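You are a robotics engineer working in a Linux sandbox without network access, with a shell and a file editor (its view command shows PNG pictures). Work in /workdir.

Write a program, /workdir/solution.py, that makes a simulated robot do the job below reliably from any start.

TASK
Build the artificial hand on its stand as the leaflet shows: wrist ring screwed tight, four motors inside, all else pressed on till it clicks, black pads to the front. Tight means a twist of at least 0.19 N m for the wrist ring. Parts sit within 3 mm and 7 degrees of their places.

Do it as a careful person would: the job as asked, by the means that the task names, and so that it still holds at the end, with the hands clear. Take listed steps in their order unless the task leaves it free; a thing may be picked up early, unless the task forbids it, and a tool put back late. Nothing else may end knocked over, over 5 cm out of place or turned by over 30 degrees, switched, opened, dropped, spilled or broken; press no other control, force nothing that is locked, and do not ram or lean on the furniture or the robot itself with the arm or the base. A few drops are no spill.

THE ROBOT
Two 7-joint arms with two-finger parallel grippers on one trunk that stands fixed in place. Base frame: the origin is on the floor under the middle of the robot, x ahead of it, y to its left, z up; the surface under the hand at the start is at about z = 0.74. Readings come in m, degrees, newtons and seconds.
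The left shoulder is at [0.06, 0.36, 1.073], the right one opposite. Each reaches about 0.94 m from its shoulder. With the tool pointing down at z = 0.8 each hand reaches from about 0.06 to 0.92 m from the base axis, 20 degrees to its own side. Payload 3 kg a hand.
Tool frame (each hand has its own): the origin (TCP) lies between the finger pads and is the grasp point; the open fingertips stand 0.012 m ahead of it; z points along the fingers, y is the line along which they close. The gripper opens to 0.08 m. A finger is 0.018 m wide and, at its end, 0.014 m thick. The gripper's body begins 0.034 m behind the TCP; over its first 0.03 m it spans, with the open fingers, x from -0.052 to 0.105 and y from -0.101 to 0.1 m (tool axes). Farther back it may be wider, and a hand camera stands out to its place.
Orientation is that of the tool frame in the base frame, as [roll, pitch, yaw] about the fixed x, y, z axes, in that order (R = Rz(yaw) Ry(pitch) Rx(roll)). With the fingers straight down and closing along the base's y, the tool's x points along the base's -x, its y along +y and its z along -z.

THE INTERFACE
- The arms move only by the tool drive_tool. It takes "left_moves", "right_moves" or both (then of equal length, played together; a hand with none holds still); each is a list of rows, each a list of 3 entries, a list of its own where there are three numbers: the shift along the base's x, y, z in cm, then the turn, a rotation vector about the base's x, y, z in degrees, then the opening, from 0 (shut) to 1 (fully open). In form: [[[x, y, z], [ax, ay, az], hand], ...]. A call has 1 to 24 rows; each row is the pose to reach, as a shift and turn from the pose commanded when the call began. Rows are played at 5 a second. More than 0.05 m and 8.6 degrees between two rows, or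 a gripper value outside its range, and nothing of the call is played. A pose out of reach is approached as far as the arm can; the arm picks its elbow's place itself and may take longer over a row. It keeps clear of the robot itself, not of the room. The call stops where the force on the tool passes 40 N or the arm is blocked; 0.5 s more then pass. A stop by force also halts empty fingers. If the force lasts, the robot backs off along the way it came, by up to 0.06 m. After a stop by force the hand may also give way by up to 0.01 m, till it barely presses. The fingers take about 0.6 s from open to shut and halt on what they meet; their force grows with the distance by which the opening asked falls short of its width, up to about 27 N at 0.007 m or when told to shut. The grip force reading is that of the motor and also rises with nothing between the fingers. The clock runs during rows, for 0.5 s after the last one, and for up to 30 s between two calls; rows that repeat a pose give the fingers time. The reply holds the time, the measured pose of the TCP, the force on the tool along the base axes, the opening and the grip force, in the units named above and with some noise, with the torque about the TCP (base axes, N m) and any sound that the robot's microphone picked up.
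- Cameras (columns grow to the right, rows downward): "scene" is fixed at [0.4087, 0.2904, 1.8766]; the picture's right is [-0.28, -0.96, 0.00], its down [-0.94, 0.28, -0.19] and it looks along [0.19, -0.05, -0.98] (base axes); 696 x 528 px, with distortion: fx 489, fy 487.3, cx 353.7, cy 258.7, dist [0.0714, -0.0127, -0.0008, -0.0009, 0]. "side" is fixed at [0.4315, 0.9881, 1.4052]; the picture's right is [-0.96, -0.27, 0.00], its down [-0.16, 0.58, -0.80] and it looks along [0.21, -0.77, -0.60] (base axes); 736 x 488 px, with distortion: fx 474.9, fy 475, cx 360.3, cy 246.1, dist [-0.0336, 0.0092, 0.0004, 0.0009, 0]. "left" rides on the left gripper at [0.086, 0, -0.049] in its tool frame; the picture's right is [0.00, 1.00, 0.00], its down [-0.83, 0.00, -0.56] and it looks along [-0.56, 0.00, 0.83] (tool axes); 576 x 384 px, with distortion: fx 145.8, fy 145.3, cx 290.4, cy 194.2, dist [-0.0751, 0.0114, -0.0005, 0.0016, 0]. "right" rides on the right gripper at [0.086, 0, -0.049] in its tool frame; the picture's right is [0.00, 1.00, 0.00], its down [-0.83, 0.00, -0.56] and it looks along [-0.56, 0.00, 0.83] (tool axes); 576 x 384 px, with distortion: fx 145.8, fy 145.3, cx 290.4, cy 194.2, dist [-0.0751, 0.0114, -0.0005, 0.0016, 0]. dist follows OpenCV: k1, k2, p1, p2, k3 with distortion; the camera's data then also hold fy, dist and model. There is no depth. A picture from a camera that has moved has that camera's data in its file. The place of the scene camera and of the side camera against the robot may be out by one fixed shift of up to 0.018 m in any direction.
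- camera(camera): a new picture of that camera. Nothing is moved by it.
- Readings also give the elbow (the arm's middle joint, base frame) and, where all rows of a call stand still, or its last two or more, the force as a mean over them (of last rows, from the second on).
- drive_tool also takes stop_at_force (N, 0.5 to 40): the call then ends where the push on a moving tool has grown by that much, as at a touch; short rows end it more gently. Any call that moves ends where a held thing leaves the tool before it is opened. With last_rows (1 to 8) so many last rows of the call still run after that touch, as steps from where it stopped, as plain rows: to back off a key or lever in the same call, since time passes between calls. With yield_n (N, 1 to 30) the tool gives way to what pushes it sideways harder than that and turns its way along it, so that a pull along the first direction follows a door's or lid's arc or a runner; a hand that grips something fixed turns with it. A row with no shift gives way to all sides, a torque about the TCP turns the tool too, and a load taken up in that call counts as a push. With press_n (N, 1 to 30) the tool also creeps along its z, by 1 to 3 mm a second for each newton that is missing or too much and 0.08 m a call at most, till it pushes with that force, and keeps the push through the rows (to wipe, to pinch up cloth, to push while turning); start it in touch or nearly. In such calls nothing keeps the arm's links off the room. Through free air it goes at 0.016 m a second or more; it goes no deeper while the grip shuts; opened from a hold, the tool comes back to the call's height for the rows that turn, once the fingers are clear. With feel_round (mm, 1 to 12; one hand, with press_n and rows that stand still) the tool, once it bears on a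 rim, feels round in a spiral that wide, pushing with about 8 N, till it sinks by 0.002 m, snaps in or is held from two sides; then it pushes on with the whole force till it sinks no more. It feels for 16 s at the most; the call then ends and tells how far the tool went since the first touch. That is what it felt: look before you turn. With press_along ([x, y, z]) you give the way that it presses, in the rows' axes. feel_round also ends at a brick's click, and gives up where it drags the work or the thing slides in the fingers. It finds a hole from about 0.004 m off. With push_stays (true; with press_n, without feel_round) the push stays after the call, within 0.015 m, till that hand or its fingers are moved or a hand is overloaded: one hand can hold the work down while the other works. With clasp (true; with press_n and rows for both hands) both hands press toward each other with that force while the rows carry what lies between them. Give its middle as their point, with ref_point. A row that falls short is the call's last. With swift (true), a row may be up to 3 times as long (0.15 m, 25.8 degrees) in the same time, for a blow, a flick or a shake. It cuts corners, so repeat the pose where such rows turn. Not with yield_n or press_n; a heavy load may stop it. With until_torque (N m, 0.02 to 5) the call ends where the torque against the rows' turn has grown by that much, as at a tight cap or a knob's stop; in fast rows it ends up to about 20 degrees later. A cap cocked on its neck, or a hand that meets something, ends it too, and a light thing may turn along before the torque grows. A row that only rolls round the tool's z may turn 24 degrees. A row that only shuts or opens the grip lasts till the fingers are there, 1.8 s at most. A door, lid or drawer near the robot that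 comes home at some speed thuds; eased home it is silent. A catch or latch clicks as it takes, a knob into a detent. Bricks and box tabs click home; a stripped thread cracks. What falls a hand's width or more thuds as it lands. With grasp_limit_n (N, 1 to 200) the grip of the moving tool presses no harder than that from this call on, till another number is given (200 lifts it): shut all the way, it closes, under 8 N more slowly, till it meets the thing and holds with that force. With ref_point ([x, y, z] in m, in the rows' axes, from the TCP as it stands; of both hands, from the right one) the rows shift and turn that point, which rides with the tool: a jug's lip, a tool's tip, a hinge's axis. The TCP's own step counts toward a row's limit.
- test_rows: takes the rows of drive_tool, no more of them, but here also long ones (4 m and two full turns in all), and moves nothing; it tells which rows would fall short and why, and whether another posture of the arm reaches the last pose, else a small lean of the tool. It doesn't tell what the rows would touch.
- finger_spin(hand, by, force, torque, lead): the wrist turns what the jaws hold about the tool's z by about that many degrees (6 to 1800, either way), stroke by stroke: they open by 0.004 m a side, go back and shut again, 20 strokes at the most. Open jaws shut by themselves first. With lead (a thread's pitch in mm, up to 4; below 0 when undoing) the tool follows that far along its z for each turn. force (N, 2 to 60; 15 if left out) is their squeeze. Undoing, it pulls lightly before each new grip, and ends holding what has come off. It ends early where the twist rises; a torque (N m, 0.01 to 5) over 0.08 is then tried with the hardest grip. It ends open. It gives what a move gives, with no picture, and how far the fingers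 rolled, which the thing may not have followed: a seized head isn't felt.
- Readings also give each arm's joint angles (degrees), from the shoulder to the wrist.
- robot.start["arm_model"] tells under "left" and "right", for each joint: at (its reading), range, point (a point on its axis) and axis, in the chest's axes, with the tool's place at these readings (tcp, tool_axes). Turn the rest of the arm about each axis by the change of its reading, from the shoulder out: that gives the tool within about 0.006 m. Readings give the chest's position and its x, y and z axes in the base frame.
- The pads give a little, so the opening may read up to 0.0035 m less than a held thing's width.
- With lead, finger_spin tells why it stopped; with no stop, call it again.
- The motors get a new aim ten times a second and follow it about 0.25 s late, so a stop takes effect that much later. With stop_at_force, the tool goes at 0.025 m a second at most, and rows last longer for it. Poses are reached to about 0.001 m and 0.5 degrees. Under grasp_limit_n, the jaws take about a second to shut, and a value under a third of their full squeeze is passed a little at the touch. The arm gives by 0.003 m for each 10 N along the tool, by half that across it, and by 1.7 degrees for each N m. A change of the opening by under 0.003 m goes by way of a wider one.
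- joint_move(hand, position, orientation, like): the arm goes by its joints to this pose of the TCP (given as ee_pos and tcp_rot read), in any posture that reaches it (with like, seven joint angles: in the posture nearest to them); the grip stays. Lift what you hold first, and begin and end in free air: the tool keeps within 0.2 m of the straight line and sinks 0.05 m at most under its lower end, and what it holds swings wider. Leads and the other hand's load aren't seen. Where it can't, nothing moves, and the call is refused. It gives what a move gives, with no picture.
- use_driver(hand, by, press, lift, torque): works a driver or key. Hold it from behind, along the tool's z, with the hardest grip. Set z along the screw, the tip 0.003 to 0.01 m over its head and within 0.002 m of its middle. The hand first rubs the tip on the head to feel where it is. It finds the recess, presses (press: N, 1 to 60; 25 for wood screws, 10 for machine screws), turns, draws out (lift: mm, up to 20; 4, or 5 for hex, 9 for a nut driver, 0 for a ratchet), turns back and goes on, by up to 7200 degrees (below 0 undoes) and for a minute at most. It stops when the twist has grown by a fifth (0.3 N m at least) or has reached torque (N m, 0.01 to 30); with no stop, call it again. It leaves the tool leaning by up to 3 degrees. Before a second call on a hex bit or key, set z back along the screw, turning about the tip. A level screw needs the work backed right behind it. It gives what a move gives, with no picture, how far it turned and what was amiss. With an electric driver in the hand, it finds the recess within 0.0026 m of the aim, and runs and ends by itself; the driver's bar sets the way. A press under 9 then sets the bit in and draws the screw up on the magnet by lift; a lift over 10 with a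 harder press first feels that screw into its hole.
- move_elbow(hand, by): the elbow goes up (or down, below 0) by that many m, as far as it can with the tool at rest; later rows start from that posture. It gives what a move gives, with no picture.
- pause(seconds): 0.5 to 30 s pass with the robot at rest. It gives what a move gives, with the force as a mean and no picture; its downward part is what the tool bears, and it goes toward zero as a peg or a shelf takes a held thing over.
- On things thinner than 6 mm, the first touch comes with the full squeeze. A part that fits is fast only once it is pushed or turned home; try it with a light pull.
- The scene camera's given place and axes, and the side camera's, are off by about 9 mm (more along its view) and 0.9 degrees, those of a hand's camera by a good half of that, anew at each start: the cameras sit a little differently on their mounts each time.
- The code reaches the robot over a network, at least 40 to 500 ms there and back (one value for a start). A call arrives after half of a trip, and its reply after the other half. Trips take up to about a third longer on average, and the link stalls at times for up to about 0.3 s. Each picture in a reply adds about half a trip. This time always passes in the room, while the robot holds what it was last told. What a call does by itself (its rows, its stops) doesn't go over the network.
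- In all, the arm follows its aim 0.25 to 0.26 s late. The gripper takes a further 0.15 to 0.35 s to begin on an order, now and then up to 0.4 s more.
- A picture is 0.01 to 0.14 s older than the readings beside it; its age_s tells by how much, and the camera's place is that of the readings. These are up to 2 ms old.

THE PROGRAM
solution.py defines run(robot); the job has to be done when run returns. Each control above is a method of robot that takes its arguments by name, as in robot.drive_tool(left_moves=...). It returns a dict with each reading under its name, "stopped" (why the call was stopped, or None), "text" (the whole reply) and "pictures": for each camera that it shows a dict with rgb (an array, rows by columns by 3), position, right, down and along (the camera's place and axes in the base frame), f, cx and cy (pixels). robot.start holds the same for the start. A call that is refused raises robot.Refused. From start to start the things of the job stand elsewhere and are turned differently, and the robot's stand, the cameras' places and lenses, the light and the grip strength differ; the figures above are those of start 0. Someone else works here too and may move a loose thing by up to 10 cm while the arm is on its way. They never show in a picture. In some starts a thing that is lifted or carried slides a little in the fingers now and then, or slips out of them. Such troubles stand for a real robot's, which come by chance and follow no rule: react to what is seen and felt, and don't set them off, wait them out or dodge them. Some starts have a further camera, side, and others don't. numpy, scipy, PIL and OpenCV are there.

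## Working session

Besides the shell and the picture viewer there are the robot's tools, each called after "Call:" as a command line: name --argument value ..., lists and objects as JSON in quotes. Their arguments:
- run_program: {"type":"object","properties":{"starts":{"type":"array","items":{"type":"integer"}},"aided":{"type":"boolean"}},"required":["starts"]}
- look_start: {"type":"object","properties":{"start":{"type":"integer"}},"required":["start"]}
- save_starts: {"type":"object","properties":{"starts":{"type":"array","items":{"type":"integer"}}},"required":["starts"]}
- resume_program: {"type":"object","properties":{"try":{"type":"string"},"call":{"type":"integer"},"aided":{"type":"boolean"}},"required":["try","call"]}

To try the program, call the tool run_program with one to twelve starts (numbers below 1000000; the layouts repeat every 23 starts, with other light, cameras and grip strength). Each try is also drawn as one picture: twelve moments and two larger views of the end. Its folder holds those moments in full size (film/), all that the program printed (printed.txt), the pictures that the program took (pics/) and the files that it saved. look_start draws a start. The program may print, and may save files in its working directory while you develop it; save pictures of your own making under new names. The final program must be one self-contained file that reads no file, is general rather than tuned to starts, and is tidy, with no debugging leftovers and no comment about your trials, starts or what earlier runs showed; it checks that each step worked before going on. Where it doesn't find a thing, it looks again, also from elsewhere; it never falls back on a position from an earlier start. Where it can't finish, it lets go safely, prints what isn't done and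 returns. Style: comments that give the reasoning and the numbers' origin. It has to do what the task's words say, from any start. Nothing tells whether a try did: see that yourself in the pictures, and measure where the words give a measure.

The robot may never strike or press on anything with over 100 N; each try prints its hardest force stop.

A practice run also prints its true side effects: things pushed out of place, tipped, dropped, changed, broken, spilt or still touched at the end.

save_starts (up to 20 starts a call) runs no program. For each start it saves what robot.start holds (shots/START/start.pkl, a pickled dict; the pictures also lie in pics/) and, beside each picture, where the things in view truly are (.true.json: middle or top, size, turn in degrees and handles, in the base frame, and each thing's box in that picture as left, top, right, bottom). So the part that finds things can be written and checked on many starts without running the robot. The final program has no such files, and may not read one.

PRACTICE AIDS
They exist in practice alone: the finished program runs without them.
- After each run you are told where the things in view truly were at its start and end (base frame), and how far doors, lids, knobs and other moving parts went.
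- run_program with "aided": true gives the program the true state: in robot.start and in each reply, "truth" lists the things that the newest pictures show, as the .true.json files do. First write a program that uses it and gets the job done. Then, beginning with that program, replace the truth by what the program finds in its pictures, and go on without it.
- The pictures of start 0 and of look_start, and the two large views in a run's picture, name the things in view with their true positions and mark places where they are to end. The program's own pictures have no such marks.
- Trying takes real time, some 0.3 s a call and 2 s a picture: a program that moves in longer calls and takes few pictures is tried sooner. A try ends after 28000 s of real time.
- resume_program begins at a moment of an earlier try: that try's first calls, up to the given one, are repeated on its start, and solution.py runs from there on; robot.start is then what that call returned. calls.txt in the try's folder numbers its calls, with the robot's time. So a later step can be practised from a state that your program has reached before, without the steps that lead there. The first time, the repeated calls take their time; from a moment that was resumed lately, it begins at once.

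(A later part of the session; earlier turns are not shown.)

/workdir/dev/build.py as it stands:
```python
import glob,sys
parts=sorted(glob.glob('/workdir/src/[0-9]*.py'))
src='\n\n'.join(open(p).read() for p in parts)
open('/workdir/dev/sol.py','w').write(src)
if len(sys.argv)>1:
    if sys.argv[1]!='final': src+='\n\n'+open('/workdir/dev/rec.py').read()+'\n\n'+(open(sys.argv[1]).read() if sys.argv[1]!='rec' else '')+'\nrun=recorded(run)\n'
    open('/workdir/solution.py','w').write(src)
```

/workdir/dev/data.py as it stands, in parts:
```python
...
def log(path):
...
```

Call:
run_program --starts '[88,89,90,91,92,93]'

```text
start 88: the program ran to its end; ended at 1028 s after 485 calls; force stops 0; side effects: none; picture: runs/044_start88/film.png
truly, at the start (base frame, m): finger motor middle [0.762, 0.581, 0.759], turned -92.0 degrees; finger motor middle [0.761, 0.535, 0.759], turned -92.0 degrees; finger motor middle [0.76, 0.489, 0.759], turned -92.0 degrees; finger motor middle [0.801, 0.292, 0.757], turned 148.0 degrees; wrist ring middle [0.639, 0.271, 0.75], turned -16.0 degrees; hand palm middle [0.535, 0.376, 0.777], turned 93.0 degrees; knuckle bar middle [0.761, 0.042, 0.758], turned 168.0 degrees; finger link middle [0.877, 0.534, 0.765], turned -103.0 degrees; fingertip middle [0.575, 0.227, 0.762], turned -36.0 degrees; finger link middle [0.839, 0.668, 0.765], turned 69.0 degrees; fingertip middle [0.586, 0.087, 0.762], turned -163.0 degrees; finger link middle [0.6, 0.545, 0.775], turned 137.0 degrees; fingertip middle [0.787, -0.134, 0.762], turned -135.0 degrees; finger link middle [0.686, 0.536, 0.765], turned 92.0 degrees; fingertip middle [0.772, -0.057, 0.762], turned -62.0 degrees; thumb link middle [0.618, 0.016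, 0.762], turned -124.0 degrees
truly, at the end (base frame, m): finger motor middle [0.76, 0.15, 0.866], turned -134.0 degrees; finger motor middle [0.76, 0.128, 0.866], turned -121.0 degrees; finger motor middle [0.76, 0.171, 0.866], turned -143.0 degrees; finger motor middle [0.76, 0.192, 0.866], turned 130.0 degrees; wrist ring middle [0.76, 0.16, 0.786], turned 27.0 degrees; hand palm middle [0.768, 0.148, 0.834], turned -90.0 degrees; knuckle bar middle [0.759, 0.16, 0.89], turned -90.0 degrees; finger link middle [0.759, 0.17, 0.92], turned -90.0 degrees; fingertip middle [0.757, 0.15, 0.961], turned -90.0 degrees; finger link middle [0.759, 0.191, 0.916], turned -90.0 degrees; fingertip middle [0.757, 0.129, 0.958], turned -90.0 degrees; finger link middle [0.759, 0.128, 0.92], turned -90.0 degrees; fingertip middle [0.757, 0.192, 0.954], turned -90.0 degrees; finger link middle [0.759, 0.149, 0.923], turned -90.0 degrees; fingertip middle [0.757, 0.171, 0.958], turned -90.0 degrees; thumb link middle [0.756, 0.096, 0.851], turned -90.0 degrees
motor: the motor slipped out
finger link: the finger link slipped out
Every part is fitted.

start 89: the program ran to its end; ended at 898 s after 420 calls; force stops 0; side effects: none; picture: runs/044_start89/film.png
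truly, at the start (base frame, m): finger motor middle [0.802, 0.593, 0.759], turned -98.0 degrees; finger motor middle [0.795, 0.548, 0.759], turned -98.0 degrees; finger motor middle [0.788, 0.502, 0.759], turned -98.0 degrees; finger motor middle [0.782, 0.457, 0.759], turned -98.0 degrees; wrist ring middle [0.757, 0.244, 0.75], turned 98.0 degrees; hand palm middle [0.55, 0.113, 0.777], turned -90.0 degrees; knuckle bar middle [0.773, 0.34, 0.758], turned 126.0 degrees; finger link middle [0.864, 0.258, 0.765], turned -45.0 degrees; fingertip middle [0.771, 0.13, 0.774], turned 115.0 degrees; finger link middle [0.706, 0.576, 0.765], turned 10.0 degrees; fingertip middle [0.802, 0.016, 0.762], turned 129.0 degrees; finger link middle [0.55, 0.259, 0.765], turned -74.0 degrees; fingertip middle [0.695, -0.126, 0.762], turned -104.0 degrees; finger link middle [0.868, 0.158, 0.765], turned 1.0 degrees; fingertip middle [0.668, 0.038, 0.762], turned 85.0 degrees; thumb link middle [0.655, 0.161, 0.762], turned 113.0 degrees
truly, at the end (base frame, m): finger motor middle [0.76, 0.192, 0.866], turned -133.0 degrees; finger motor middle [0.76, 0.15, 0.866], turned -134.0 degrees; finger motor middle [0.76, 0.171, 0.866], turned -133.0 degrees; finger motor middle [0.76, 0.129, 0.866], turned -118.0 degrees; wrist ring middle [0.76, 0.16, 0.786], turned 122.0 degrees; hand palm middle [0.768, 0.148, 0.834], turned -90.0 degrees; knuckle bar middle [0.759, 0.16, 0.89], turned -90.0 degrees; finger link middle [0.759, 0.191, 0.916], turned -90.0 degrees; fingertip middle [0.757, 0.128, 0.958], turned -90.0 degrees; finger link middle [0.759, 0.149, 0.923], turned -90.0 degrees; fingertip middle [0.757, 0.192, 0.954], turned -91.0 degrees; finger link middle [0.759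, 0.128, 0.92], turned -90.0 degrees; fingertip middle [0.757, 0.15, 0.961], turned -90.0 degrees; finger link middle [0.759, 0.17, 0.92], turned -90.0 degrees; fingertip middle [0.757, 0.17, 0.958], turned -89.0 degrees; thumb link middle [0.756, 0.096, 0.851], turned -90.0 degrees
Every part is fitted.

start 90: the program ran to its end; ended at 1165 s after 499 calls; force stops 0; side effects: none; picture: runs/044_start90/film.png
truly, at the start (base frame, m): finger motor middle [0.774, 0.587, 0.759], turned -75.0 degrees; finger motor middle [0.786, 0.542, 0.759], turned -75.0 degrees; finger motor middle [0.798, 0.498, 0.759], turned -75.0 degrees; finger motor middle [0.773, 0.319, 0.757], turned -90.0 degrees; wrist ring middle [0.669, 0.221, 0.75], turned -151.0 degrees; hand palm middle [0.552, 0.099, 0.777], turned 142.0 degrees; knuckle bar middle [0.684, 0.084, 0.758], turned -126.0 degrees; finger link middle [0.643, 0.63, 0.765], turned -90.0 degrees; fingertip middle [0.803, -0.095, 0.762], turned -155.0 degrees; finger link middle [0.567, 0.454, 0.765], turned 157.0 degrees; fingertip middle [0.807, -0.03, 0.762], turned -90.0 degrees; finger link middle [0.767, 0.384, 0.765], turned 25.0 degrees; fingertip middle [0.757, -0.11, 0.762], turned 170.0 degrees; finger link middle [0.815, 0.348, 0.765], turned -38.0 degrees; fingertip middle [0.548, -0.232, 0.751], turned 97.0 degrees; thumb link middle [0.74, 0.26, 0.762], turned 20.0 degrees
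truly, at the end (base frame, m): finger motor middle [0.76, 0.171, 0.866], turned -114.0 degrees; finger motor middle [0.76, 0.128, 0.866], turned -99.0 degrees; finger motor middle [0.76, 0.149, 0.866], turned -109.0 degrees; finger motor middle [0.76, 0.192, 0.866], turned -109.0 degrees; wrist ring middle [0.76, 0.16, 0.786], turned -178.0 degrees; hand palm middle [0.768, 0.148, 0.834], turned -90.0 degrees; knuckle bar middle [0.759, 0.16, 0.89], turned -90.0 degrees; finger link middle [0.759, 0.128, 0.92], turned -90.0 degrees; fingertip middle [0.757, 0.149, 0.961], turned -90.0 degrees; finger link middle [0.759, 0.15, 0.923], turned -90.0 degrees; fingertip middle [0.757, 0.171, 0.958], turned -90.0 degrees; finger link middle [0.759, 0.17, 0.92], turned -90.0 degrees; fingertip middle [0.757, 0.129, 0.958], turned -90.0 degrees; finger link middle [0.759, 0.191, 0.916], turned -90.0 degrees; fingertip middle [0.757, 0.191, 0.954], turned -89.0 degrees; thumb link middle [0.756, 0.096, 0.851], turned -90.0 degrees
finger link: the finger link slipped out
finger link: the finger link slipped out
Every part is fitted.

start 91: the program ran to its end; ended at 917 s after 421 calls; force stops 0; side effects: none; picture: runs/044_start91/film.png
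truly, at the start (base frame, m): finger motor middle [0.822, 0.544, 0.757], turned -61.0 degrees; finger motor middle [0.745, 0.487, 0.759], turned -87.0 degrees; finger motor middle [0.748, 0.442, 0.759], turned -87.0 degrees; finger motor middle [0.751, 0.396, 0.759], turned -87.0 degrees; wrist ring middle [0.819, 0.274, 0.75], turned 96.0 degrees; hand palm middle [0.549, 0.402, 0.777], turned -90.0 degrees; knuckle bar middle [0.752, -0.092, 0.758], turned 155.0 degrees; finger link middle [0.768, 0.641, 0.765], turned -172.0 degrees; fingertip middle [0.707, -0.118, 0.749], turned 15.0 degrees; finger link middle [0.686, 0.336, 0.765], turned 170.0 degrees; fingertip middle [0.888, -0.213, 0.762], turned 42.0 degrees; finger link middle [0.542, 0.15, 0.765], turned -48.0 degrees; fingertip middle [0.594, 0.166, 0.762], turned 152.0 degrees; finger link middle [0.81, 0.464, 0.765], turned -175.0 degrees; fingertip middle [0.715, -0.22, 0.762], turned -141.0 degrees; thumb link middle [0.697, 0.255, 0.762], turned 100.0 degrees
truly, at the end (base frame, m): finger motor middle [0.76, 0.192, 0.866], turned -112.0 degrees; finger motor middle [0.76, 0.171, 0.866], turned -134.0 degrees; finger motor middle [0.76, 0.128, 0.866], turned -111.0 degrees; finger motor middle [0.76, 0.15, 0.866], turned -128.0 degrees; wrist ring middle [0.76, 0.16, 0.786], turned 54.0 degrees; hand palm middle [0.768, 0.148, 0.834], turned -90.0 degrees; knuckle bar middle [0.759, 0.16, 0.89], turned -90.0 degrees; finger link middle [0.759, 0.191, 0.916], turned -90.0 degrees; fingertip middle [0.757, 0.192, 0.954], turned -90.0 degrees; finger link middle [0.759, 0.17, 0.92], turned -90.0 degrees; fingertip middle [0.757, 0.171, 0.958], turned -90.0 degrees; finger link middle [0.759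, 0.149, 0.923], turned -90.0 degrees; fingertip middle [0.757, 0.129, 0.958], turned -90.0 degrees; finger link middle [0.759, 0.128, 0.92], turned -90.0 degrees; fingertip middle [0.757, 0.15, 0.961], turned -90.0 degrees; thumb link middle [0.756, 0.096, 0.851], turned -90.0 degrees
Every part is fitted.

start 92: the program ran to its end; ended at 773 s after 388 calls; force stops 0; side effects: none; picture: runs/044_start92/film.png
truly, at the start (base frame, m): finger motor middle [0.666, 0.646, 0.757], turned 47.0 degrees; finger motor middle [0.748, 0.421, 0.759], turned -95.0 degrees; finger motor middle [0.743, 0.375, 0.759], turned -95.0 degrees; finger motor middle [0.739, 0.33, 0.759], turned -95.0 degrees; wrist ring middle [0.591, 0.129, 0.75], turned 103.0 degrees; hand palm middle [0.725, 0.206, 0.777], turned -7.0 degrees; knuckle bar middle [0.875, 0.088, 0.758], turned 126.0 degrees; finger link middle [0.68, 0.325, 0.765], turned 144.0 degrees; fingertip middle [0.79, 0.016, 0.762], turned 99.0 degrees; finger link middle [0.554, 0.416, 0.765], turned 73.0 degrees; fingertip middle [0.821, -0.131, 0.762], turned 142.0 degrees; finger link middle [0.599, 0.53, 0.775], turned 177.0 degrees; fingertip middle [0.695, -0.333, 0.762], turned 138.0 degrees; finger link middle [0.559, 0.586, 0.765], turned -44.0 degrees; fingertip middle [0.923, -0.207, 0.762], turned -72.0 degrees; thumb link middle [0.842, 0.352, 0.762], turned -148.0 degrees
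truly, at the end (base frame, m): finger motor middle [0.76, 0.141, 0.866], turned -17.0 degrees; finger motor middle [0.76, 0.078, 0.866], turned -117.0 degrees; finger motor middle [0.76, 0.099, 0.866], turned -127.0 degrees; finger motor middle [0.76, 0.121, 0.866], turned -114.0 degrees; wrist ring middle [0.76, 0.11, 0.786], turned 129.0 degrees; hand palm middle [0.768, 0.097, 0.834], turned -90.0 degrees; knuckle bar middle [0.759, 0.11, 0.89], turned -90.0 degrees; finger link middle [0.759, 0.141, 0.916], turned -90.0 degrees; fingertip middle [0.757, 0.078, 0.958], turned -89.0 degrees; finger link middle [0.759, 0.12, 0.92], turned -90.0 degrees; fingertip middle [0.757, 0.121, 0.958], turned -90.0 degrees; finger link middle [0.759, 0.078, 0.92], turned -90.0 degrees; fingertip middle [0.757, 0.1, 0.961], turned -90.0 degrees; finger link middle [0.759, 0.1, 0.923], turned -91.0 degrees; fingertip middle [0.757, 0.141, 0.954], turned -90.0 degrees; thumb link middle [0.756, 0.046, 0.851], turned -90.0 degrees
Every part is fitted.
A part was heard to come loose after it had clicked in.

start 93: the program ran to its end; ended at 1021 s after 449 calls; force stops 1, the hardest at 40 N; side effects: none; picture: runs/044_start93/film.png
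truly, at the start (base frame, m): finger motor middle [0.875, 0.624, 0.757], turned -79.0 degrees; finger motor middle [0.836, 0.425, 0.759], turned -96.0 degrees; finger motor middle [0.831, 0.379, 0.759], turned -96.0 degrees; finger motor middle [0.825, 0.333, 0.759], turned -96.0 degrees; wrist ring middle [0.642, 0.203, 0.75], turned -66.0 degrees; hand palm middle [0.831, 0.206, 0.777], turned -99.0 degrees; knuckle bar middle [0.757, -0.033, 0.758], turned -150.0 degrees; finger link middle [0.639, 0.315, 0.765], turned 50.0 degrees; fingertip middle [0.644, 0.12, 0.762], turned 4.0 degrees; finger link middle [0.599, 0.119, 0.765], turned 11.0 degrees; fingertip middle [0.787, -0.186, 0.762], turned -155.0 degrees; finger link middle [0.663, 0.333, 0.75], turned -86.0 degrees; fingertip middle [0.596, -0.029, 0.762], turned 70.0 degrees; finger link middle [0.809, 0.088, 0.777], turned -176.0 degrees; fingertip middle [0.854, -0.085, 0.762], turned 42.0 degrees; thumb link middle [0.65, 0.007, 0.762], turned 167.0 degrees
truly, at the end (base frame, m): finger motor middle [0.76, 0.142, 0.866], turned -176.0 degrees; finger motor middle [0.76, 0.121, 0.866], turned -131.0 degrees; finger motor middle [0.76, 0.1, 0.866], turned -135.0 degrees; finger motor middle [0.76, 0.078, 0.866], turned -98.0 degrees; wrist ring middle [0.76, 0.11, 0.786], turned -66.0 degrees; hand palm middle [0.768, 0.098, 0.834], turned -90.0 degrees; knuckle bar middle [0.759, 0.11, 0.89], turned -90.0 degrees; finger link middle [0.759, 0.12, 0.92], turned -90.0 degrees; fingertip middle [0.757, 0.1, 0.961], turned -91.0 degrees; finger link middle [0.759, 0.079, 0.92], turned -90.0 degrees; fingertip middle [0.757, 0.12, 0.958], turned -90.0 degrees; finger link middle [0.759, 0.141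, 0.916], turned -90.0 degrees; fingertip middle [0.757, 0.078, 0.958], turned -90.0 degrees; finger link middle [0.759, 0.099, 0.923], turned -89.0 degrees; fingertip middle [0.757, 0.141, 0.954], turned -90.0 degrees; thumb link middle [0.756, 0.046, 0.851], turned -90.0 degrees
Every part is fitted.
```

```bash
cd /workdir/runs; ls 044_start92 044_start92/film; head -c 1500 044_start92/calls.txt; echo; grep -n -i "snap\|pop\|click\|heard\|crack\|thud" 044_start92/calls.txt | head -40; echo ----; grep -n -i "force\b.*40\|stopped" 044_start93/calls.txt | grep -v "grown" | head -20
```

```text
044_start92:
calls.txt
film
film.png
pics
printed.txt
solution.py

044_start92/film:
00_0s.png
01_26s.png
02_46s.png
03_75s.png
04_146s.png
05_186s.png
06_220s.png
07_361s.png
08_447s.png
09_552s.png
10_646s.png
11_773s.png
1 2.8 s drive_tool
2 6.0 s drive_tool
3 6.1 s camera
4 8.5 s drive_tool
5 8.6 s camera
6 10.9 s drive_tool
7 11.0 s camera
8 13.9 s drive_tool
9 14.0 s camera
10 16.9 s drive_tool
11 17.0 s camera
12 19.6 s drive_tool
13 19.7 s camera
14 23.0 s drive_tool
15 23.1 s camera
16 26.1 s drive_tool
17 26.2 s camera
18 28.5 s drive_tool
19 28.6 s camera
20 32.3 s drive_tool
21 35.7 s drive_tool
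22 38.7 s drive_tool
23 38.8 s camera
24 41.1 s drive_tool
25 41.3 s camera
26 43.6 s drive_tool
27 43.7 s camera
28 46.0 s drive_tool
29 46.1 s camera
30 49.4 s drive_tool
31 49.5 s camera
32 52.0 s drive_tool
33 52.1 s camera
34 54.2 s drive_tool
35 54.4 s camera
36 56.9 s drive_tool
37 57.0 s camera
38 59.5 s drive_tool
39 59.6 s camera
40 63.8 s drive_tool
41 63.9 s camera
42 66.4 s drive_tool
43 66.5 s camera
44 68.8 s drive_tool
45 68.9 s camera
46 71.2 s drive_tool
47 71.3 s camera
48 75.3 s drive_tool
49 75.4 s camera
50 109.0 s drive_tool
51 109.1 s camera
52 114.1 s drive_tool
53 114.2 s camera
54 119.1 s drive_tool
55 119.2 s camera
56 123.7 s drive_tool
57 125.1 s joint_move
58 128.4 s drive_tool
59 131.2 s drive_tool
60 131.3 s camera
61 146.0 s drive_tool
62 146.1 s camera
63 147.5 s drive_tool
64 149.3 s drive_tool
65 150.5 s drive_tool
66 151.7 s drive_tool
67 151.8 s camera
68 157.0 s drive_tool
69 161.8 s drive_tool
70 161.9 s camera
71 163.0 s drive_tool
72 164.8 s drive_tool
73 165.6 s drive_tool
74 167.1 s drive_tool
75 168.4 s drive_tool
76 175.8 s drive_tool
77 177.4 s 
----
```

View /workdir/runs/044_start92/film.png

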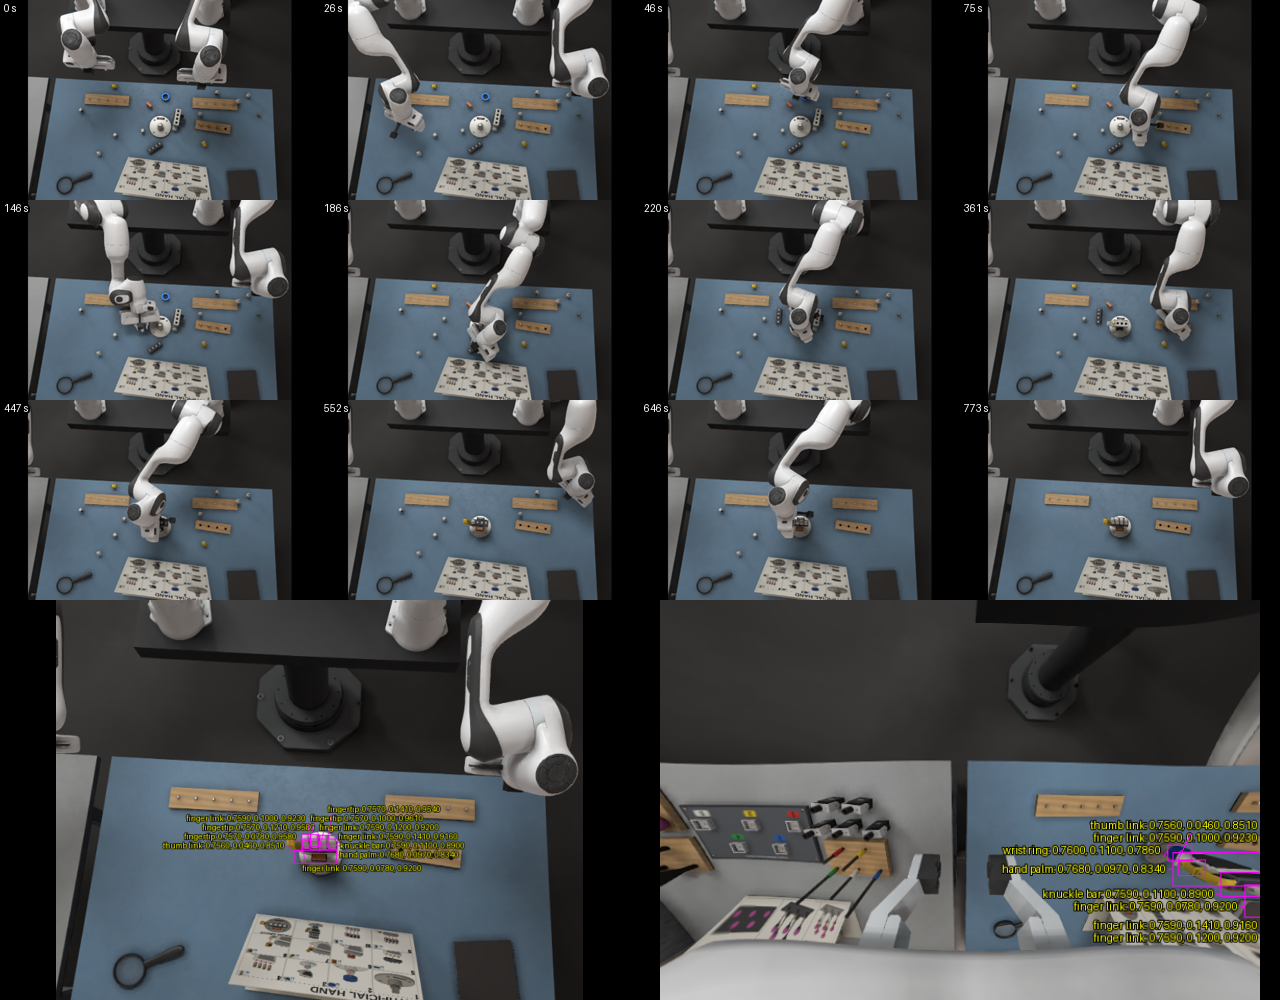

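```bash
cd /workdir/dev; cat rec.py; cat resume.py; sed -n 1,60p run.py; OMP_NUM_THREADS=1 python - <<'EOF'
import glob,pickle,collections,re
c=collections.Counter()
for p in sorted(glob.glob('/workdir/runs/0[34]*/trace.txt')):
    for l in open(p):
        if 'pop' in l: print(p.split('/')[3], l[:260].rstrip())
EOF
```

```text
import pickle, time as _time, traceback as _tb
_T=open('trace.txt','w'); _S={'n':0,'r':None,'truth':[]}
def tr(*a):
    print('%4d %6.1f'%(_S['n'],(_S['r'] or {}).get('time',0)),*a,file=_T,flush=True)
def _slim(r):
    r=dict(r)
    if r.get('pictures'): r['pictures']={k:{**p,'rgb':cv2.imencode('.png',p['rgb'])[1]} for k,p in r['pictures'].items()}
    return r
class Recorder:
    def __init__(s,robot):
        s.r=robot; s.start=robot.start; s.Refused=robot.Refused; s.f=open('log.pkl','wb')
        pickle.dump(('start',{},robot.start),s.f)
    def __getattr__(s,name):
        def call(**k):
            r=getattr(s.r,name)(**k); _S['n']+=1; pickle.dump((name,k,_slim(r)),s.f); s.f.flush()
            if 'left_ee_pos' in r: _S['r']=r
            if r.get('truth'): _S['truth']=r['truth']
            opts={a:b for a,b in k.items() if 'moves' not in a and a!='press_along'}
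            opts={a:b for a,b in opts.items() if a not in('like','position','orientation')}
            if name!='camera' and (opts or r.get('stopped') or r.get('heard') or any('reach' in x for x in r)):
                h=k.get('hand') or ('left' if 'left_moves' in k else 'right')
                tr('      .',name[:5],opts,'pos',(np.array(r[h+'_ee_pos'])*1e3).round(1),'F',r[h+'_ft_force'],r.get(h+'_mean force',''),'w %.1f'%(r[h+'_width']*1e3),str(r.get('stopped'))[-60:],r.get('heard',''),[(x,r[x]) for x in r if 'reach' in x or 'went' in x or 'rolled' in x])
            return r
        return call
_TN={'finger motor':'motor','hand palm':'palm','thumb end':'thumb tip'}
def _true(kind,pose):
    c=[t for t in _S['truth'] if _TN.get(t['name'],t['name'])==kind.name]
    if not c: return ''
    m=carry(pose,kind.shape.middle[None])[0]; t=min(c,key=lambda t:np.linalg.norm(m-t['centre']))
    return 'est-true %s yaw %.1f tilt %.1f/%s'%(((m-t['centre'])*1e3).round(1),wrap(np.degrees(np.arctan2(pose[1,0],pose[0,0]))-t['yaw']),np.degrees(np.arccos(pose[2,2].clip(-1,1))),t['tilt'])
def _vec(M): return np.round(np.r_[M[:3,3]*1e3,np.degrees(rotation_vector(M[:3,:3]))],1)
def _desc(m):
    f=lambda T:'%.0f/%.0f'%(lean_and_heading(T)[1],np.degrees(np.linalg.norm(lean_and_heading(T)[0])))
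    if isinstance(m,Shove): return f"SHOVE {m.arm.side[0]} {m.thing.kind.name} {m.thing.middle.round(3)} z{np.degrees(np.arccos(m.thing.pose[2,2].clip(-1,1))):.0f} tool {f(m.start)} {m.start[:3,3].round(3)} -> {m.end[:3,3].round(3)} o{m.opening*1e3:.0f} out {(m.out*1e3).round()} c{m.cost:.1f}"
    return f"{m.arm.side[0]} {m.thing.kind.name} {m.thing.middle.round(3)} z{np.degrees(np.arccos(m.thing.pose[2,2].clip(-1,1))):.0f} pick {f(m.pick)} o{(m.pick_opening-m.width)*1e3:.0f} put {f(m.put)} o{(m.put_opening-m.width)*1e3:.0f} tcp{(inverse(m.held)[:3,3]*1e3).round()} w{m.width*1e3:.0f} c{m.cost:.1f}{' SKEW'+str(m.skew) if any(m.skew) else ''} -> {m.goal[:3,3].round(3)}"
def _wrap(cls,name,after=None,before=None):
    f=getattr(cls,name)
    def g(s,*a,**k):
        b=before(s,*a) if before else None
        try: r=f(s,*a,**k)
        except Trouble as t: tr('   !!',name,t); raise
        if after:
            try: after(s,r,b,*a)
            except Exception: tr(_tb.format_exc())
        return r
    setattr(cls,name,g)
def _state(s,tag):
    sc=s.scene; pickle.dump(dict(tag=tag,n=_S['n'],err=[c.error for c in s.cameras.values()],col=[c.table_colour for c in s.cameras.values()],things=[(t.kind.name,t.pose,t.built) for t in sc.things[1:]],leaf=(sc.things[0].shape.pieces[0]/MM,sc.things[0].pose),**({'maps':(sc.beyond,sc.top,sc.floor)} if tag=='stock' else {})),_ST); _ST.flush()
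_ST=open('states.pkl','wb')
np.set_printoptions(suppress=True,linewidth=250)
_wrap(Job,'next_move',lambda s,r,b,*a:(tr('MOVE' if r[1] else 'STAGE',_desc(r[0])),_state(s,'move')))
_wrap(Worker,'take_stock',lambda s,r,b:(tr('stock',_vec(r.pose),'missing',[k.name for k in s.scene.missing()]),_state(s,'stock')))
_wrap(Builder,'confirm',lambda s,r,b,t,v:tr('   confirm moved',_vec(inverse(b)@t.pose),_true(t.kind,t.pose)),lambda s,t,v:t.pose)
_wrap(Builder,'pick',lambda s,r,b,m:tr('   picked w %.1f'%(m.arm.width*1e3)))
_wrap(Builder,'regard_held',lambda s,r,b:tr('   held moved',_vec(inverse(b)@s.move.held),_true(s.move.thing.kind,s.move.arm.pose@s.move.held),'| plan',_true(s.move.thing.kind,s.move.arm.pose@b)),lambda s:s.move.held)
_wrap(Builder,'lower_onto',lambda s,r,b,st:tr('   touch - home',((s.move.arm.pose-r)[:3,3]*1e3).round(1),'home',(r[:3,3]*1e3).round(1)))
_wrap(Builder,'let_go',lambda s,r,b,*a:tr('   let go',_true(b.thing.kind,b.goal)),lambda s,*a:s.move)
_wrap(Scene,'drop_moved',lambda s,r,b,*a:r and tr('   moved:',[(t.kind.name,t.middle.round(3)) for t in r]))
_wrap(Scene,'search',lambda s,r,b,*a:tr('   search found',[(t.kind.name,t.middle.round(3).tolist(),'?'*int(t.doubtful)) for t in s.things if t not in b][:4],'missing',[k.name for k in s.missing()]),lambda s,*a:list(s.things))
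for _n in('press_on','screw_on','set_down','put_aside','shove'): _wrap(Builder,_n)
_wrap(Builder,'ring_gap',lambda s,r,b:tr('   ring gap %.1f'%(r*1e3)))
_wrap(Worker,'park',lambda s,r,b,a:tr('   parked',a.side,b,np.degrees(a.joints).round()),lambda s,a:np.degrees(a.joints).round())
_wrap(Worker,'travel')
import resource
def recorded(f):
    def g(robot):
        t=_time.time(); c=_time.process_time()
        try: f(Recorder(robot))
        except Exception: print(_tb.format_exc())
        print('real s',round(_time.time()-t),'cpu',round(_time.process_time()-c),'robot s',_S['r']['time'],'calls',_S['n'],'MB',resource.getrusage(resource.RUSAGE_SELF).ru_maxrss//1024)
    return g
"python resume.py tag:call[:steps] ... -> solution.py that goes on from those moments (dev only)"
import sys,re,base64,zlib,subprocess
from run import *
ST={}
for a in sys.argv[1:]:
    tag,n,*more=a.split(':'); n=int(n); R=Run(tag); c=[x for x in R.S if x['n']<=n][-1]; sc=R.scene(n)
    last=[l for l in open(R.path+'/trace.txt') if ('MOVE' in l or 'STAGE' in l) and int(l.split()[0])<=n][-1]
    m=np.array(re.search(r'\[(.*?)\]',last).group(1).split(),float); side={'l':'left','r':'right'}[last.split()[3]]
    k=min(range(len(c['things'])),key=lambda i:np.linalg.norm(sc.things[i+1].middle-m))
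    st={x:y for x,y in R.L[0][2].items() if x in('arm_model','chest axes','chest position')}
    st['pictures']={h:{**{x:R.L[0][2]['pictures'][h][x] for x in('f','fy','cx','cy','dist')},'shape':R.L[0][2]['pictures'][h]['rgb'].shape} for h in('left','right')}
    L=lambda x:np.asarray(x).tolist()
    t=[r for _,_,r in R.L[:n+1] if 'left_ee_pos' in r][-1]['time']
    ST[round(t,1)]=dict(start=st,err=L(c['err']),col=L(c['col']),mounts=[L(x.mount) for x in R.cams.values()],things=[(a,L(b),d) for a,b,d in c['things']],leaf=[L(x) for x in c['leaf']],maps=[L(x) for x in R.S[0]['maps']],k=k,side=side,steps=int(more[0]) if more else 1)
    print(tag,n,t,last[:100])
open('res_state.py','w').write('import base64,zlib\n_RS=pickle.loads(zlib.decompress(base64.b64decode(%r)))\n'%base64.b64encode(zlib.compress(pickle.dumps(ST)))+'''
_init=Job.__init__
def _resumed(s,robot):
    c=s._c=_RS[min(_RS,key=lambda t:abs(t-robot.start['time']))]; A=np.array
    st={**robot.start,**c['start']}; st['pictures']={h:{**p,'rgb':np.zeros(p['shape'])} for h,p in st['pictures'].items()}; robot.start=st
    _init(s,robot); sc=s.scene
    for cam,e,col,m in zip(s.cameras.values(),c['err'],c['col'],c['mounts']): cam.error=A(e); cam.table_colour=A(col); cam.mounts=[A(m)]*20
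    sc.things=[Thing(Kind('leaflet',Shape([('any',c['leaf'][0])]),rests=np.eye(4)[None]),A(c['leaf'][1]))]
    for name,P,b in c['things']: t=Thing(KINDS[name],A(P)); t.built=b; sc.things.append(t)
    sc.beyond,sc.top,sc.floor=A(c['maps'][0]),A(c['maps'][1]),A(c['maps'][2],np.float32)
    _S['r']=robot.start
def _run(s):
    c=s._c; sc=s.scene; stand,=sc.of_kind('stand'); _state(s,'stock'); s.origin,sc.handled=stand.pose@PALM_ON_STAND,True
    shoulder=min((arm.shoulder for arm in s.arms),key=lambda p:np.linalg.norm(p-stand.middle))
    s.steps=leaflet_steps(range(4)[::-1 if (stand.middle-shoulder)@stand.pose[:3,0]>0 else 1]); s.done=sum(t.built for t in sc.things)
    arm,=[a for a in s.arms if a.side==c['side']]; s.out=[arm]; s.planner.working=arm; arm.opening=0
    t=sc.things.pop(c['k']+1); way=(arm.pose-t.pose)[:2,3]; s.lost=[np.r_[arm.pose[:2,3]-unit(way)*min(np.linalg.norm(way),0.12),TABLE+0.02]]
    sc.suspected=[Thing(t.kind,raised(s.origin@s.steps[s.done].place,h)) for h in(0,0.008,0.018)]; s.find_lost()
    for step in s.steps[s.done:s.done+c['steps']]: s.carry_out(step); s.done+=1
Job.__init__=_resumed; Job.run=_run
''')
subprocess.run(['python','build.py','res_state.py'])
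"loading a full run"
from data import *
def states(path):
    out=[]
    with open(path+'/states.pkl','rb') as f:
        while True:
            try: out.append(pickle.load(f))
            except (EOFError,pickle.UnpicklingError): return out
class Run:
    def __init__(s,tag):
        s.path=sorted(glob.glob(f'/workdir/runs/{tag}*'))[0]; s.L=L=log(s.path); s.S=states(s.path)
        R=Replay(L); s.link=link=Link(R); s.arms={h:Arm(link,h) for h in('left','right')}; s.cams={h:Camera(a) for h,a in s.arms.items()}; s.V={}
        for i,(n,k,r) in enumerate(L):
            if 'left_ee_pos' in r: link.readings=r
            if n=='camera' and k['camera'] in s.cams: R.i=i; s.V[i]=s.cams[k['camera']].shoot()
        if s.S:
            for c,e,col in zip(s.cams.values(),s.S[0]['err'],s.S[0]['col']): c.error=e; c.table_colour=col
    def scene(s,n):
        c=[x for x in s.S if x['n']<=n][-1]; sc=Scene(); sc.things=[Thing(Kind('leaflet',Shape([('any',c['leaf'][0])]),rests=np.eye(4)[None]),c['leaf'][1])]
        for name,P,b in c['things']: t=Thing(KINDS[name],P); t.built=b; sc.things.append(t)
        sc.beyond,sc.top,sc.floor=s.S[0]['maps']; return sc
    def tool(s,i,h):
        r=s.L[i][2]; return frame(Rotation.from_euler('xyz', r[h+'_tcp_rot'], degrees=True).as_matrix(), r[h+'_ee_pos'])
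    def crop(s,i,scale=4,box=(236,170,346,300)):
        im=s.V[i].rgb[box[1]:box[3],box[0]:box[2]]; im=cv2.resize(im,None,fx=scale,fy=scale,interpolation=cv2.INTER_CUBIC); im=np.clip(255*(im/255.)**0.7,0,255).astype(np.uint8)
        cv2.putText(im,str(i),(2,14),0,0.5,(255,255,0),1); return im
030_start52  442  930.8       . drive {'press_n': 5, 'feel_round': 4} pos [807.7 140.1 959.8] F [2.2, 2.7, 2.1] [-0.34, -0.17, 4.12] w 18.7 None pop [('the left tool went since the first touch', [0.0004, -0.0008, -0.0001])]
030_start52  474 1004.9       . drive {} pos [688.1  74.1 772.4] F [0.8, 1.2, 1.3] [1.93, -2.69, -0.26] w 0.2 ng left the tool; the commanded pose is now the measured one pop []
030_start58  102  284.8       . drive {} pos [769.7 168.8 901.1] F [0.5, 2.8, -0.1]  w 24.5 ng left the tool; the commanded pose is now the measured one pop []
031_start67  256  573.5       . drive {} pos [760.1 128.9 920.6] F [1.2, 0.4, -0.4] [0.0, -0.18, 0.34] w 29.7 None pop []
039_start64  804 1724.8       . drive {} pos [756.9 119.2 961.8] F [-0.3, 0.1, -0.8] [-0.14, 0.73, -0.01] w 35.6 None pop []
039_start64  813 1741.7       . drive {} pos [757.2 125.8 995.1] F [0.0, 0.3, 0.3]  w 18.5 None pop []
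```

```bash
cd /workdir/runs; grep -v "drive_tool$\|camera$" 044_start93/calls.txt; cat 044_start93/printed.txt; grep -v "drive_tool$\|camera$" 044_start92/calls.txt; ls 044_start92/pics | tail -40
```

```text
131 384.6 s finger_spin
132 410.1 s finger_spin
336 793.4 s joint_move
384 888.8 s joint_move
Every part is fitted.
57 125.1 s joint_move
77 177.4 s joint_move
106 302.9 s finger_spin
341 691.9 s joint_move
373 745.6 s joint_move
315_left.json
315_left.png
319_left.json
319_left.png
327_left.json
327_left.png
332_left.json
332_left.png
336_left.json
336_left.png
345_left.json
345_left.png
350_left.json
350_left.png
354_left.json
354_left.png
362_right.json
362_right.png
367_right.json
367_right.png
371_right.json
371_right.png
381_right.json
381_right.png
386_right.json
386_right.png
390_right.json
390_right.png
398_right.json
398_right.png
403_right.json
403_right.png
405_right.json
405_right.png
414_left.json
414_left.png
419_left.json
419_left.png
423_left.json
423_left.png
```

```bash
cd /workdir/dev; OMP_NUM_THREADS=1 python - <<'EOF'
import glob,collections
from data import *
c=collections.Counter()
for p in sorted(glob.glob('/workdir/runs/04[123]*')):
    L=log(p); hs=[r.get('heard') for _,_,r in L if r.get('heard')]
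    c.update(hs); print(p[-11:], sum('snap' in h for h in hs), sum('pop' in h for h in hs))
print(c)
EOF
python build.py rec
```

```text
041_start69 13 0
041_start70 13 0
041_start71 13 0
041_start73 13 0
041_start75 13 0
041_start76 13 0
042_start74 13 0
042_start77 13 0
042_start78 13 0
042_start79 13 0
042_start80 13 0
042_start81 13 0
043_start82 13 0
043_start83 13 0
043_start84 13 0
043_start85 13 0
043_start86 13 0
043_start87 13 0
Counter({'snap': 234, 'thud': 1})
```

Call:
run_program --starts '[92,93]' --aided true

```text
start 92: the program ran to its end; ended at 789 s after 389 calls; force stops 0; side effects: none; picture: runs/045_start92/film.png
truly, at the start (base frame, m): finger motor middle [0.666, 0.646, 0.757], turned 47.0 degrees; finger motor middle [0.748, 0.421, 0.759], turned -95.0 degrees; finger motor middle [0.743, 0.375, 0.759], turned -95.0 degrees; finger motor middle [0.739, 0.33, 0.759], turned -95.0 degrees; wrist ring middle [0.591, 0.129, 0.75], turned 103.0 degrees; hand palm middle [0.725, 0.206, 0.777], turned -7.0 degrees; knuckle bar middle [0.875, 0.088, 0.758], turned 126.0 degrees; finger link middle [0.68, 0.325, 0.765], turned 144.0 degrees; fingertip middle [0.79, 0.016, 0.762], turned 99.0 degrees; finger link middle [0.554, 0.416, 0.765], turned 73.0 degrees; fingertip middle [0.821, -0.131, 0.762], turned 142.0 degrees; finger link middle [0.599, 0.53, 0.775], turned 177.0 degrees; fingertip middle [0.695, -0.333, 0.762], turned 138.0 degrees; finger link middle [0.559, 0.586, 0.765], turned -44.0 degrees; fingertip middle [0.923, -0.207, 0.762], turned -72.0 degrees; thumb link middle [0.842, 0.352, 0.762], turned -148.0 degrees
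truly, at the end (base frame, m): finger motor middle [0.76, 0.142, 0.866], turned -3.0 degrees; finger motor middle [0.76, 0.1, 0.866], turned -133.0 degrees; finger motor middle [0.76, 0.079, 0.866], turned -114.0 degrees; finger motor middle [0.76, 0.121, 0.866], turned -119.0 degrees; wrist ring middle [0.76, 0.11, 0.786], turned 127.0 degrees; hand palm middle [0.768, 0.097, 0.834], turned -90.0 degrees; knuckle bar middle [0.759, 0.11, 0.89], turned -90.0 degrees; finger link middle [0.759, 0.141, 0.916], turned -90.0 degrees; fingertip middle [0.757, 0.078, 0.958], turned -90.0 degrees; finger link middle [0.759, 0.12, 0.92], turned -90.0 degrees; fingertip middle [0.757, 0.12, 0.958], turned -90.0 degrees; finger link middle [0.759, 0.078, 0.92], turned -89.0 degrees; fingertip middle [0.757, 0.099, 0.961], turned -90.0 degrees; finger link middle [0.759, 0.1, 0.923], turned -90.0 degrees; fingertip middle [0.757, 0.141, 0.954], turned -89.0 degrees; thumb link middle [0.756, 0.046, 0.851], turned -90.0 degrees
Every part is fitted.
A part was heard to come loose after it had clicked in.
real s 636 cpu 98 robot s 788.9 calls 389 MB 541

start 93: the program ran to its end; ended at 1030 s after 449 calls; force stops 0; side effects: none; picture: runs/045_start93/film.png
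truly, at the start (base frame, m): finger motor middle [0.875, 0.624, 0.757], turned -79.0 degrees; finger motor middle [0.836, 0.425, 0.759], turned -96.0 degrees; finger motor middle [0.831, 0.379, 0.759], turned -96.0 degrees; finger motor middle [0.825, 0.333, 0.759], turned -96.0 degrees; wrist ring middle [0.642, 0.203, 0.75], turned -66.0 degrees; hand palm middle [0.831, 0.206, 0.777], turned -99.0 degrees; knuckle bar middle [0.757, -0.033, 0.758], turned -150.0 degrees; finger link middle [0.639, 0.315, 0.765], turned 50.0 degrees; fingertip middle [0.644, 0.12, 0.762], turned 4.0 degrees; finger link middle [0.599, 0.119, 0.765], turned 11.0 degrees; fingertip middle [0.787, -0.186, 0.762], turned -155.0 degrees; finger link middle [0.663, 0.333, 0.75], turned -86.0 degrees; fingertip middle [0.596, -0.029, 0.762], turned 70.0 degrees; finger link middle [0.809, 0.088, 0.777], turned -176.0 degrees; fingertip middle [0.854, -0.085, 0.762], turned 42.0 degrees; thumb link middle [0.65, 0.007, 0.762], turned 167.0 degrees
truly, at the end (base frame, m): finger motor middle [0.76, 0.142, 0.866], turned -173.0 degrees; finger motor middle [0.76, 0.12, 0.866], turned -131.0 degrees; finger motor middle [0.76, 0.1, 0.866], turned -124.0 degrees; finger motor middle [0.76, 0.079, 0.866], turned -112.0 degrees; wrist ring middle [0.76, 0.11, 0.786], turned -65.0 degrees; hand palm middle [0.768, 0.097, 0.834], turned -90.0 degrees; knuckle bar middle [0.759, 0.11, 0.89], turned -90.0 degrees; finger link middle [0.759, 0.099, 0.923], turned -90.0 degrees; fingertip middle [0.757, 0.1, 0.961], turned -90.0 degrees; finger link middle [0.759, 0.078, 0.92], turned -90.0 degrees; fingertip middle [0.757, 0.12, 0.958], turned -90.0 degrees; finger link middle [0.759,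 0.141, 0.916], turned -89.0 degrees; fingertip middle [0.757, 0.078, 0.958], turned -90.0 degrees; finger link middle [0.759, 0.12, 0.92], turned -90.0 degrees; fingertip middle [0.757, 0.141, 0.954], turned -90.0 degrees; thumb link middle [0.756, 0.046, 0.851], turned -90.0 degrees
Every part is fitted.
real s 790 cpu 125 robot s 1030.2 calls 449 MB 694
```

```bash
cd /workdir/runs; grep -n "snap\|pop\|MOVE\|STAGE" 045_start92/trace.txt | cut -c1-230
```

```text
9:  60  130.7 STAGE r fingertip [0.789 0.017 0.762] z0 pick -171/50 o8 put -105/50 o12 tcp[ 0. 10. 34.] w18 c13.1 -> [ 0.729 -0.093  0.74 ]
17:  75  168.0 STAGE l knuckle bar [0.875 0.088 0.758] z0 pick -54/30 o12 put -0/30 o12 tcp[ 6. -1. 20.] w32 c10.3 -> [ 0.71  -0.011  0.74 ]
27:  91  198.9 MOVE l wrist ring [0.59  0.129 0.75 ] z0 pick -83/0 o12 put -60/0 o12 tcp[-0. -0. 16.] w44 c0.9 -> [0.76  0.11  0.776]
40: 108  317.6 MOVE l palm [0.725 0.207 0.777] z0 pick -7/0 o12 put -90/0 o12 tcp[-0.  9. 48.] w54 c0.9 -> [0.76  0.11  0.796]
49: 120  337.9       . drive {'press_n': 5, 'feel_round': 4} pos [768.4 109.8 844.6] F [-0.1, -0.9, 0.5] [0.13, -2.52, 0.87] w 53.7 d from two sides; the commanded pose is now the measured one snap [('the left tool went since the 
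51: 122  340.7 MOVE l motor [0.744 0.376 0.759] z0 pick -42/0 o12 put -60/0 o12 tcp[-0. -0. 36.] w12 c2.8 -> [0.76  0.079 0.849]
63: 138  366.7 MOVE l motor [0.748 0.422 0.759] z0 pick -37/0 o12 put -75/0 o12 tcp[-0. -0. 36.] w12 c2.8 -> [0.76  0.1   0.849]
75: 153  394.2 MOVE l motor [0.739 0.33  0.759] z0 pick -51/0 o12 put -75/0 o12 tcp[-0. -0. 36.] w12 c2.8 -> [0.76  0.121 0.849]
87: 168  418.8 MOVE l motor [0.666 0.646 0.757] z0 pick -25/0 o12 put -75/0 o12 tcp[-0. -0. 36.] w12 c2.8 -> [0.76  0.142 0.849]
99: 183  444.4 MOVE l knuckle bar [ 0.71  -0.01   0.758] z0 pick 180/20 o12 put -90/20 o12 tcp[ 3. -1. 18.] w32 c1.9 -> [0.76  0.11  0.871]
106: 194  464.1       . drive {'stop_at_force': 3} pos [758.8 107.7 888.5] F [-1.7, -0.9, -2.6]  w 32.3 ose now lies on the row's line, as far along as the tool got snap []
109: 196  466.6 MOVE l battery [0.645 0.041 0.763] z0 pick -39/0 o12 put -180/0 o12 tcp[-0. -3. 44.] w32 c2.0 -> [0.786 0.11  0.834]
119: 211  490.6       . drive {'press_n': 10} pos [788.6 109.9 876.3] F [-5.5, -0.2, 9.6] [-4.3, 0.13, 7.44] w 32.3 None snap []
121: 213  493.7 MOVE l thumb link [0.843 0.353 0.762] z0 pick -148/5 o12 put -90/5 o12 tcp[10. -1. 39.] w22 c2.6 -> [0.757 0.052 0.829]
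131: 227  515.5       . drive {'press_n': 5, 'feel_round': 4} pos [756.   42.5 867.4] F [0.2, 1.3, 0.6] [0.16, 1.08, 2.48] w 21.6 d from two sides; the commanded pose is now the measured one snap [('the left tool went since the fi
133: 229  518.2 MOVE l thumb tip [ 0.544 -0.165  0.758] z0 pick 14/5 o17 put -90/5 o17 tcp[ 0. -2. 21.] w22 c1.0 -> [0.757 0.04  0.862]
142: 241  538.6       . drive {'press_n': 5, 'feel_round': 4} pos [755.   39.  883.9] F [-0.4, -0.4, 1.1] [0.92, 0.01, 2.12] w 22.9 d from two sides; the commanded pose is now the measured one snap [('the left tool went since the 
144: 243  541.0 MOVE l finger link [0.599 0.53  0.775] z0 pick -94/0 o12 put 0/0 o12 tcp[-0. -0. 30.] w18 c0.6 -> [0.76  0.079 0.895]
151: 255  560.6       . drive {'stop_at_force': 3} pos [759.7  78.5 924.4] F [0.6, 0.5, -1.4]  w 17.7 ose now lies on the row's line, as far along as the tool got snap []
154: 257  563.0 MOVE l finger link [0.559 0.586 0.765] z0 pick -44/5 o12 put -90/5 o8 tcp[-0. -1. 27.] w20 c2.7 -> [0.76  0.1   0.898]
164: 271  586.4       . drive {'press_n': 5, 'feel_round': 4} pos [759.2  99.  924.3] F [-1.2, -0.3, 1.0] [-0.33, 0.28, 1.68] w 19.4 d from two sides; the commanded pose is now the measured one snap [('the left tool went since the
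166: 273  588.9 MOVE l finger link [0.554 0.416 0.765] z0 pick 73/5 o12 put -90/5 o8 tcp[-0. -1. 27.] w20 c2.8 -> [0.76  0.121 0.895]
174: 288  614.2       . drive {'stop_at_force': 3} pos [759.1 119.3 922.5] F [1.7, -3.0, -1.5]  w 19.4 ose now lies on the row's line, as far along as the tool got snap []
177: 290  616.6 MOVE l finger link [0.68  0.325 0.765] z0 pick -36/5 o12 put 90/5 o8 tcp[ 0. -1. 27.] w20 c3.6 -> [0.76  0.142 0.891]
185: 303  636.5       . drive {'stop_at_force': 3} pos [759.  141.8 918.5] F [-0.7, -0.7, -1.0]  w 19.7 ose now lies on the row's line, as far along as the tool got snap []
188: 305  639.0 MOVE l fingertip [ 0.73  -0.09   0.762] z0 pick 166/13 o20 put -89/13 o20 tcp[-0. -2. 25.] w19 c1.9 -> [0.76  0.079 0.935]
193: 316  660.5       . drive {} pos [742.7 -11.1 926. ] F [-0.6, -0.3, -0.4]  w 18.9 None pop []
196: 320  666.3       . drive {'stop_at_force': 3} pos [757.4  79.4 960.2] F [2.3, 0.0, -0.4]  w 18.9 None snap []
199: 322  669.1 MOVE r fingertip [ 0.694 -0.334  0.762] z0 pick -39/22 o20 put 92/22 o16 tcp[-0. -2. 25.] w19 c4.3 -> [0.76  0.1   0.938]
210: 337  695.7       . drive {'press_n': 5, 'feel_round': 4} pos [757.   98.8 964.2] F [0.7, 0.5, 0.5] [-0.14, -1.69, 1.65] w 18.8 d from two sides; the commanded pose is now the measured one snap [('the right tool went since the
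212: 339  698.1 MOVE r fingertip [ 0.821 -0.131  0.762] z0 pick -36/22 o20 put 92/22 o14 tcp[-0. -2. 25.] w19 c8.8 -> [0.76  0.121 0.935]
224: 355  730.4       . drive {'press_n': 5, 'feel_round': 4} pos [757.2 120.8 960.4] F [1.1, -0.8, 0.1] [-0.49, -1.2, 2.0] w 18.6 d from two sides; the commanded pose is now the measured one snap [('the right tool went since the 
226: 358  734.0 STAGE r fingertip [ 0.923 -0.207  0.762] z0 pick 20/30 o12 put 90/30 o12 tcp[-0. -6. 32.] w18 c6.8 -> [0.67  0.013 0.74 ]
234: 372  755.2 MOVE l fingertip [0.67  0.01  0.762] z0 pick -0/10 o20 put -90/10 o16 tcp[-0. -2. 25.] w19 c3.4 -> [0.76  0.142 0.931]
244: 386  783.0       . drive {'stop_at_force': 3} pos [757.5 141.5 955.6] F [-0.1, -0.9, -0.8]  w 18.5 ose now lies on the row's line, as far along as the tool got snap []
```

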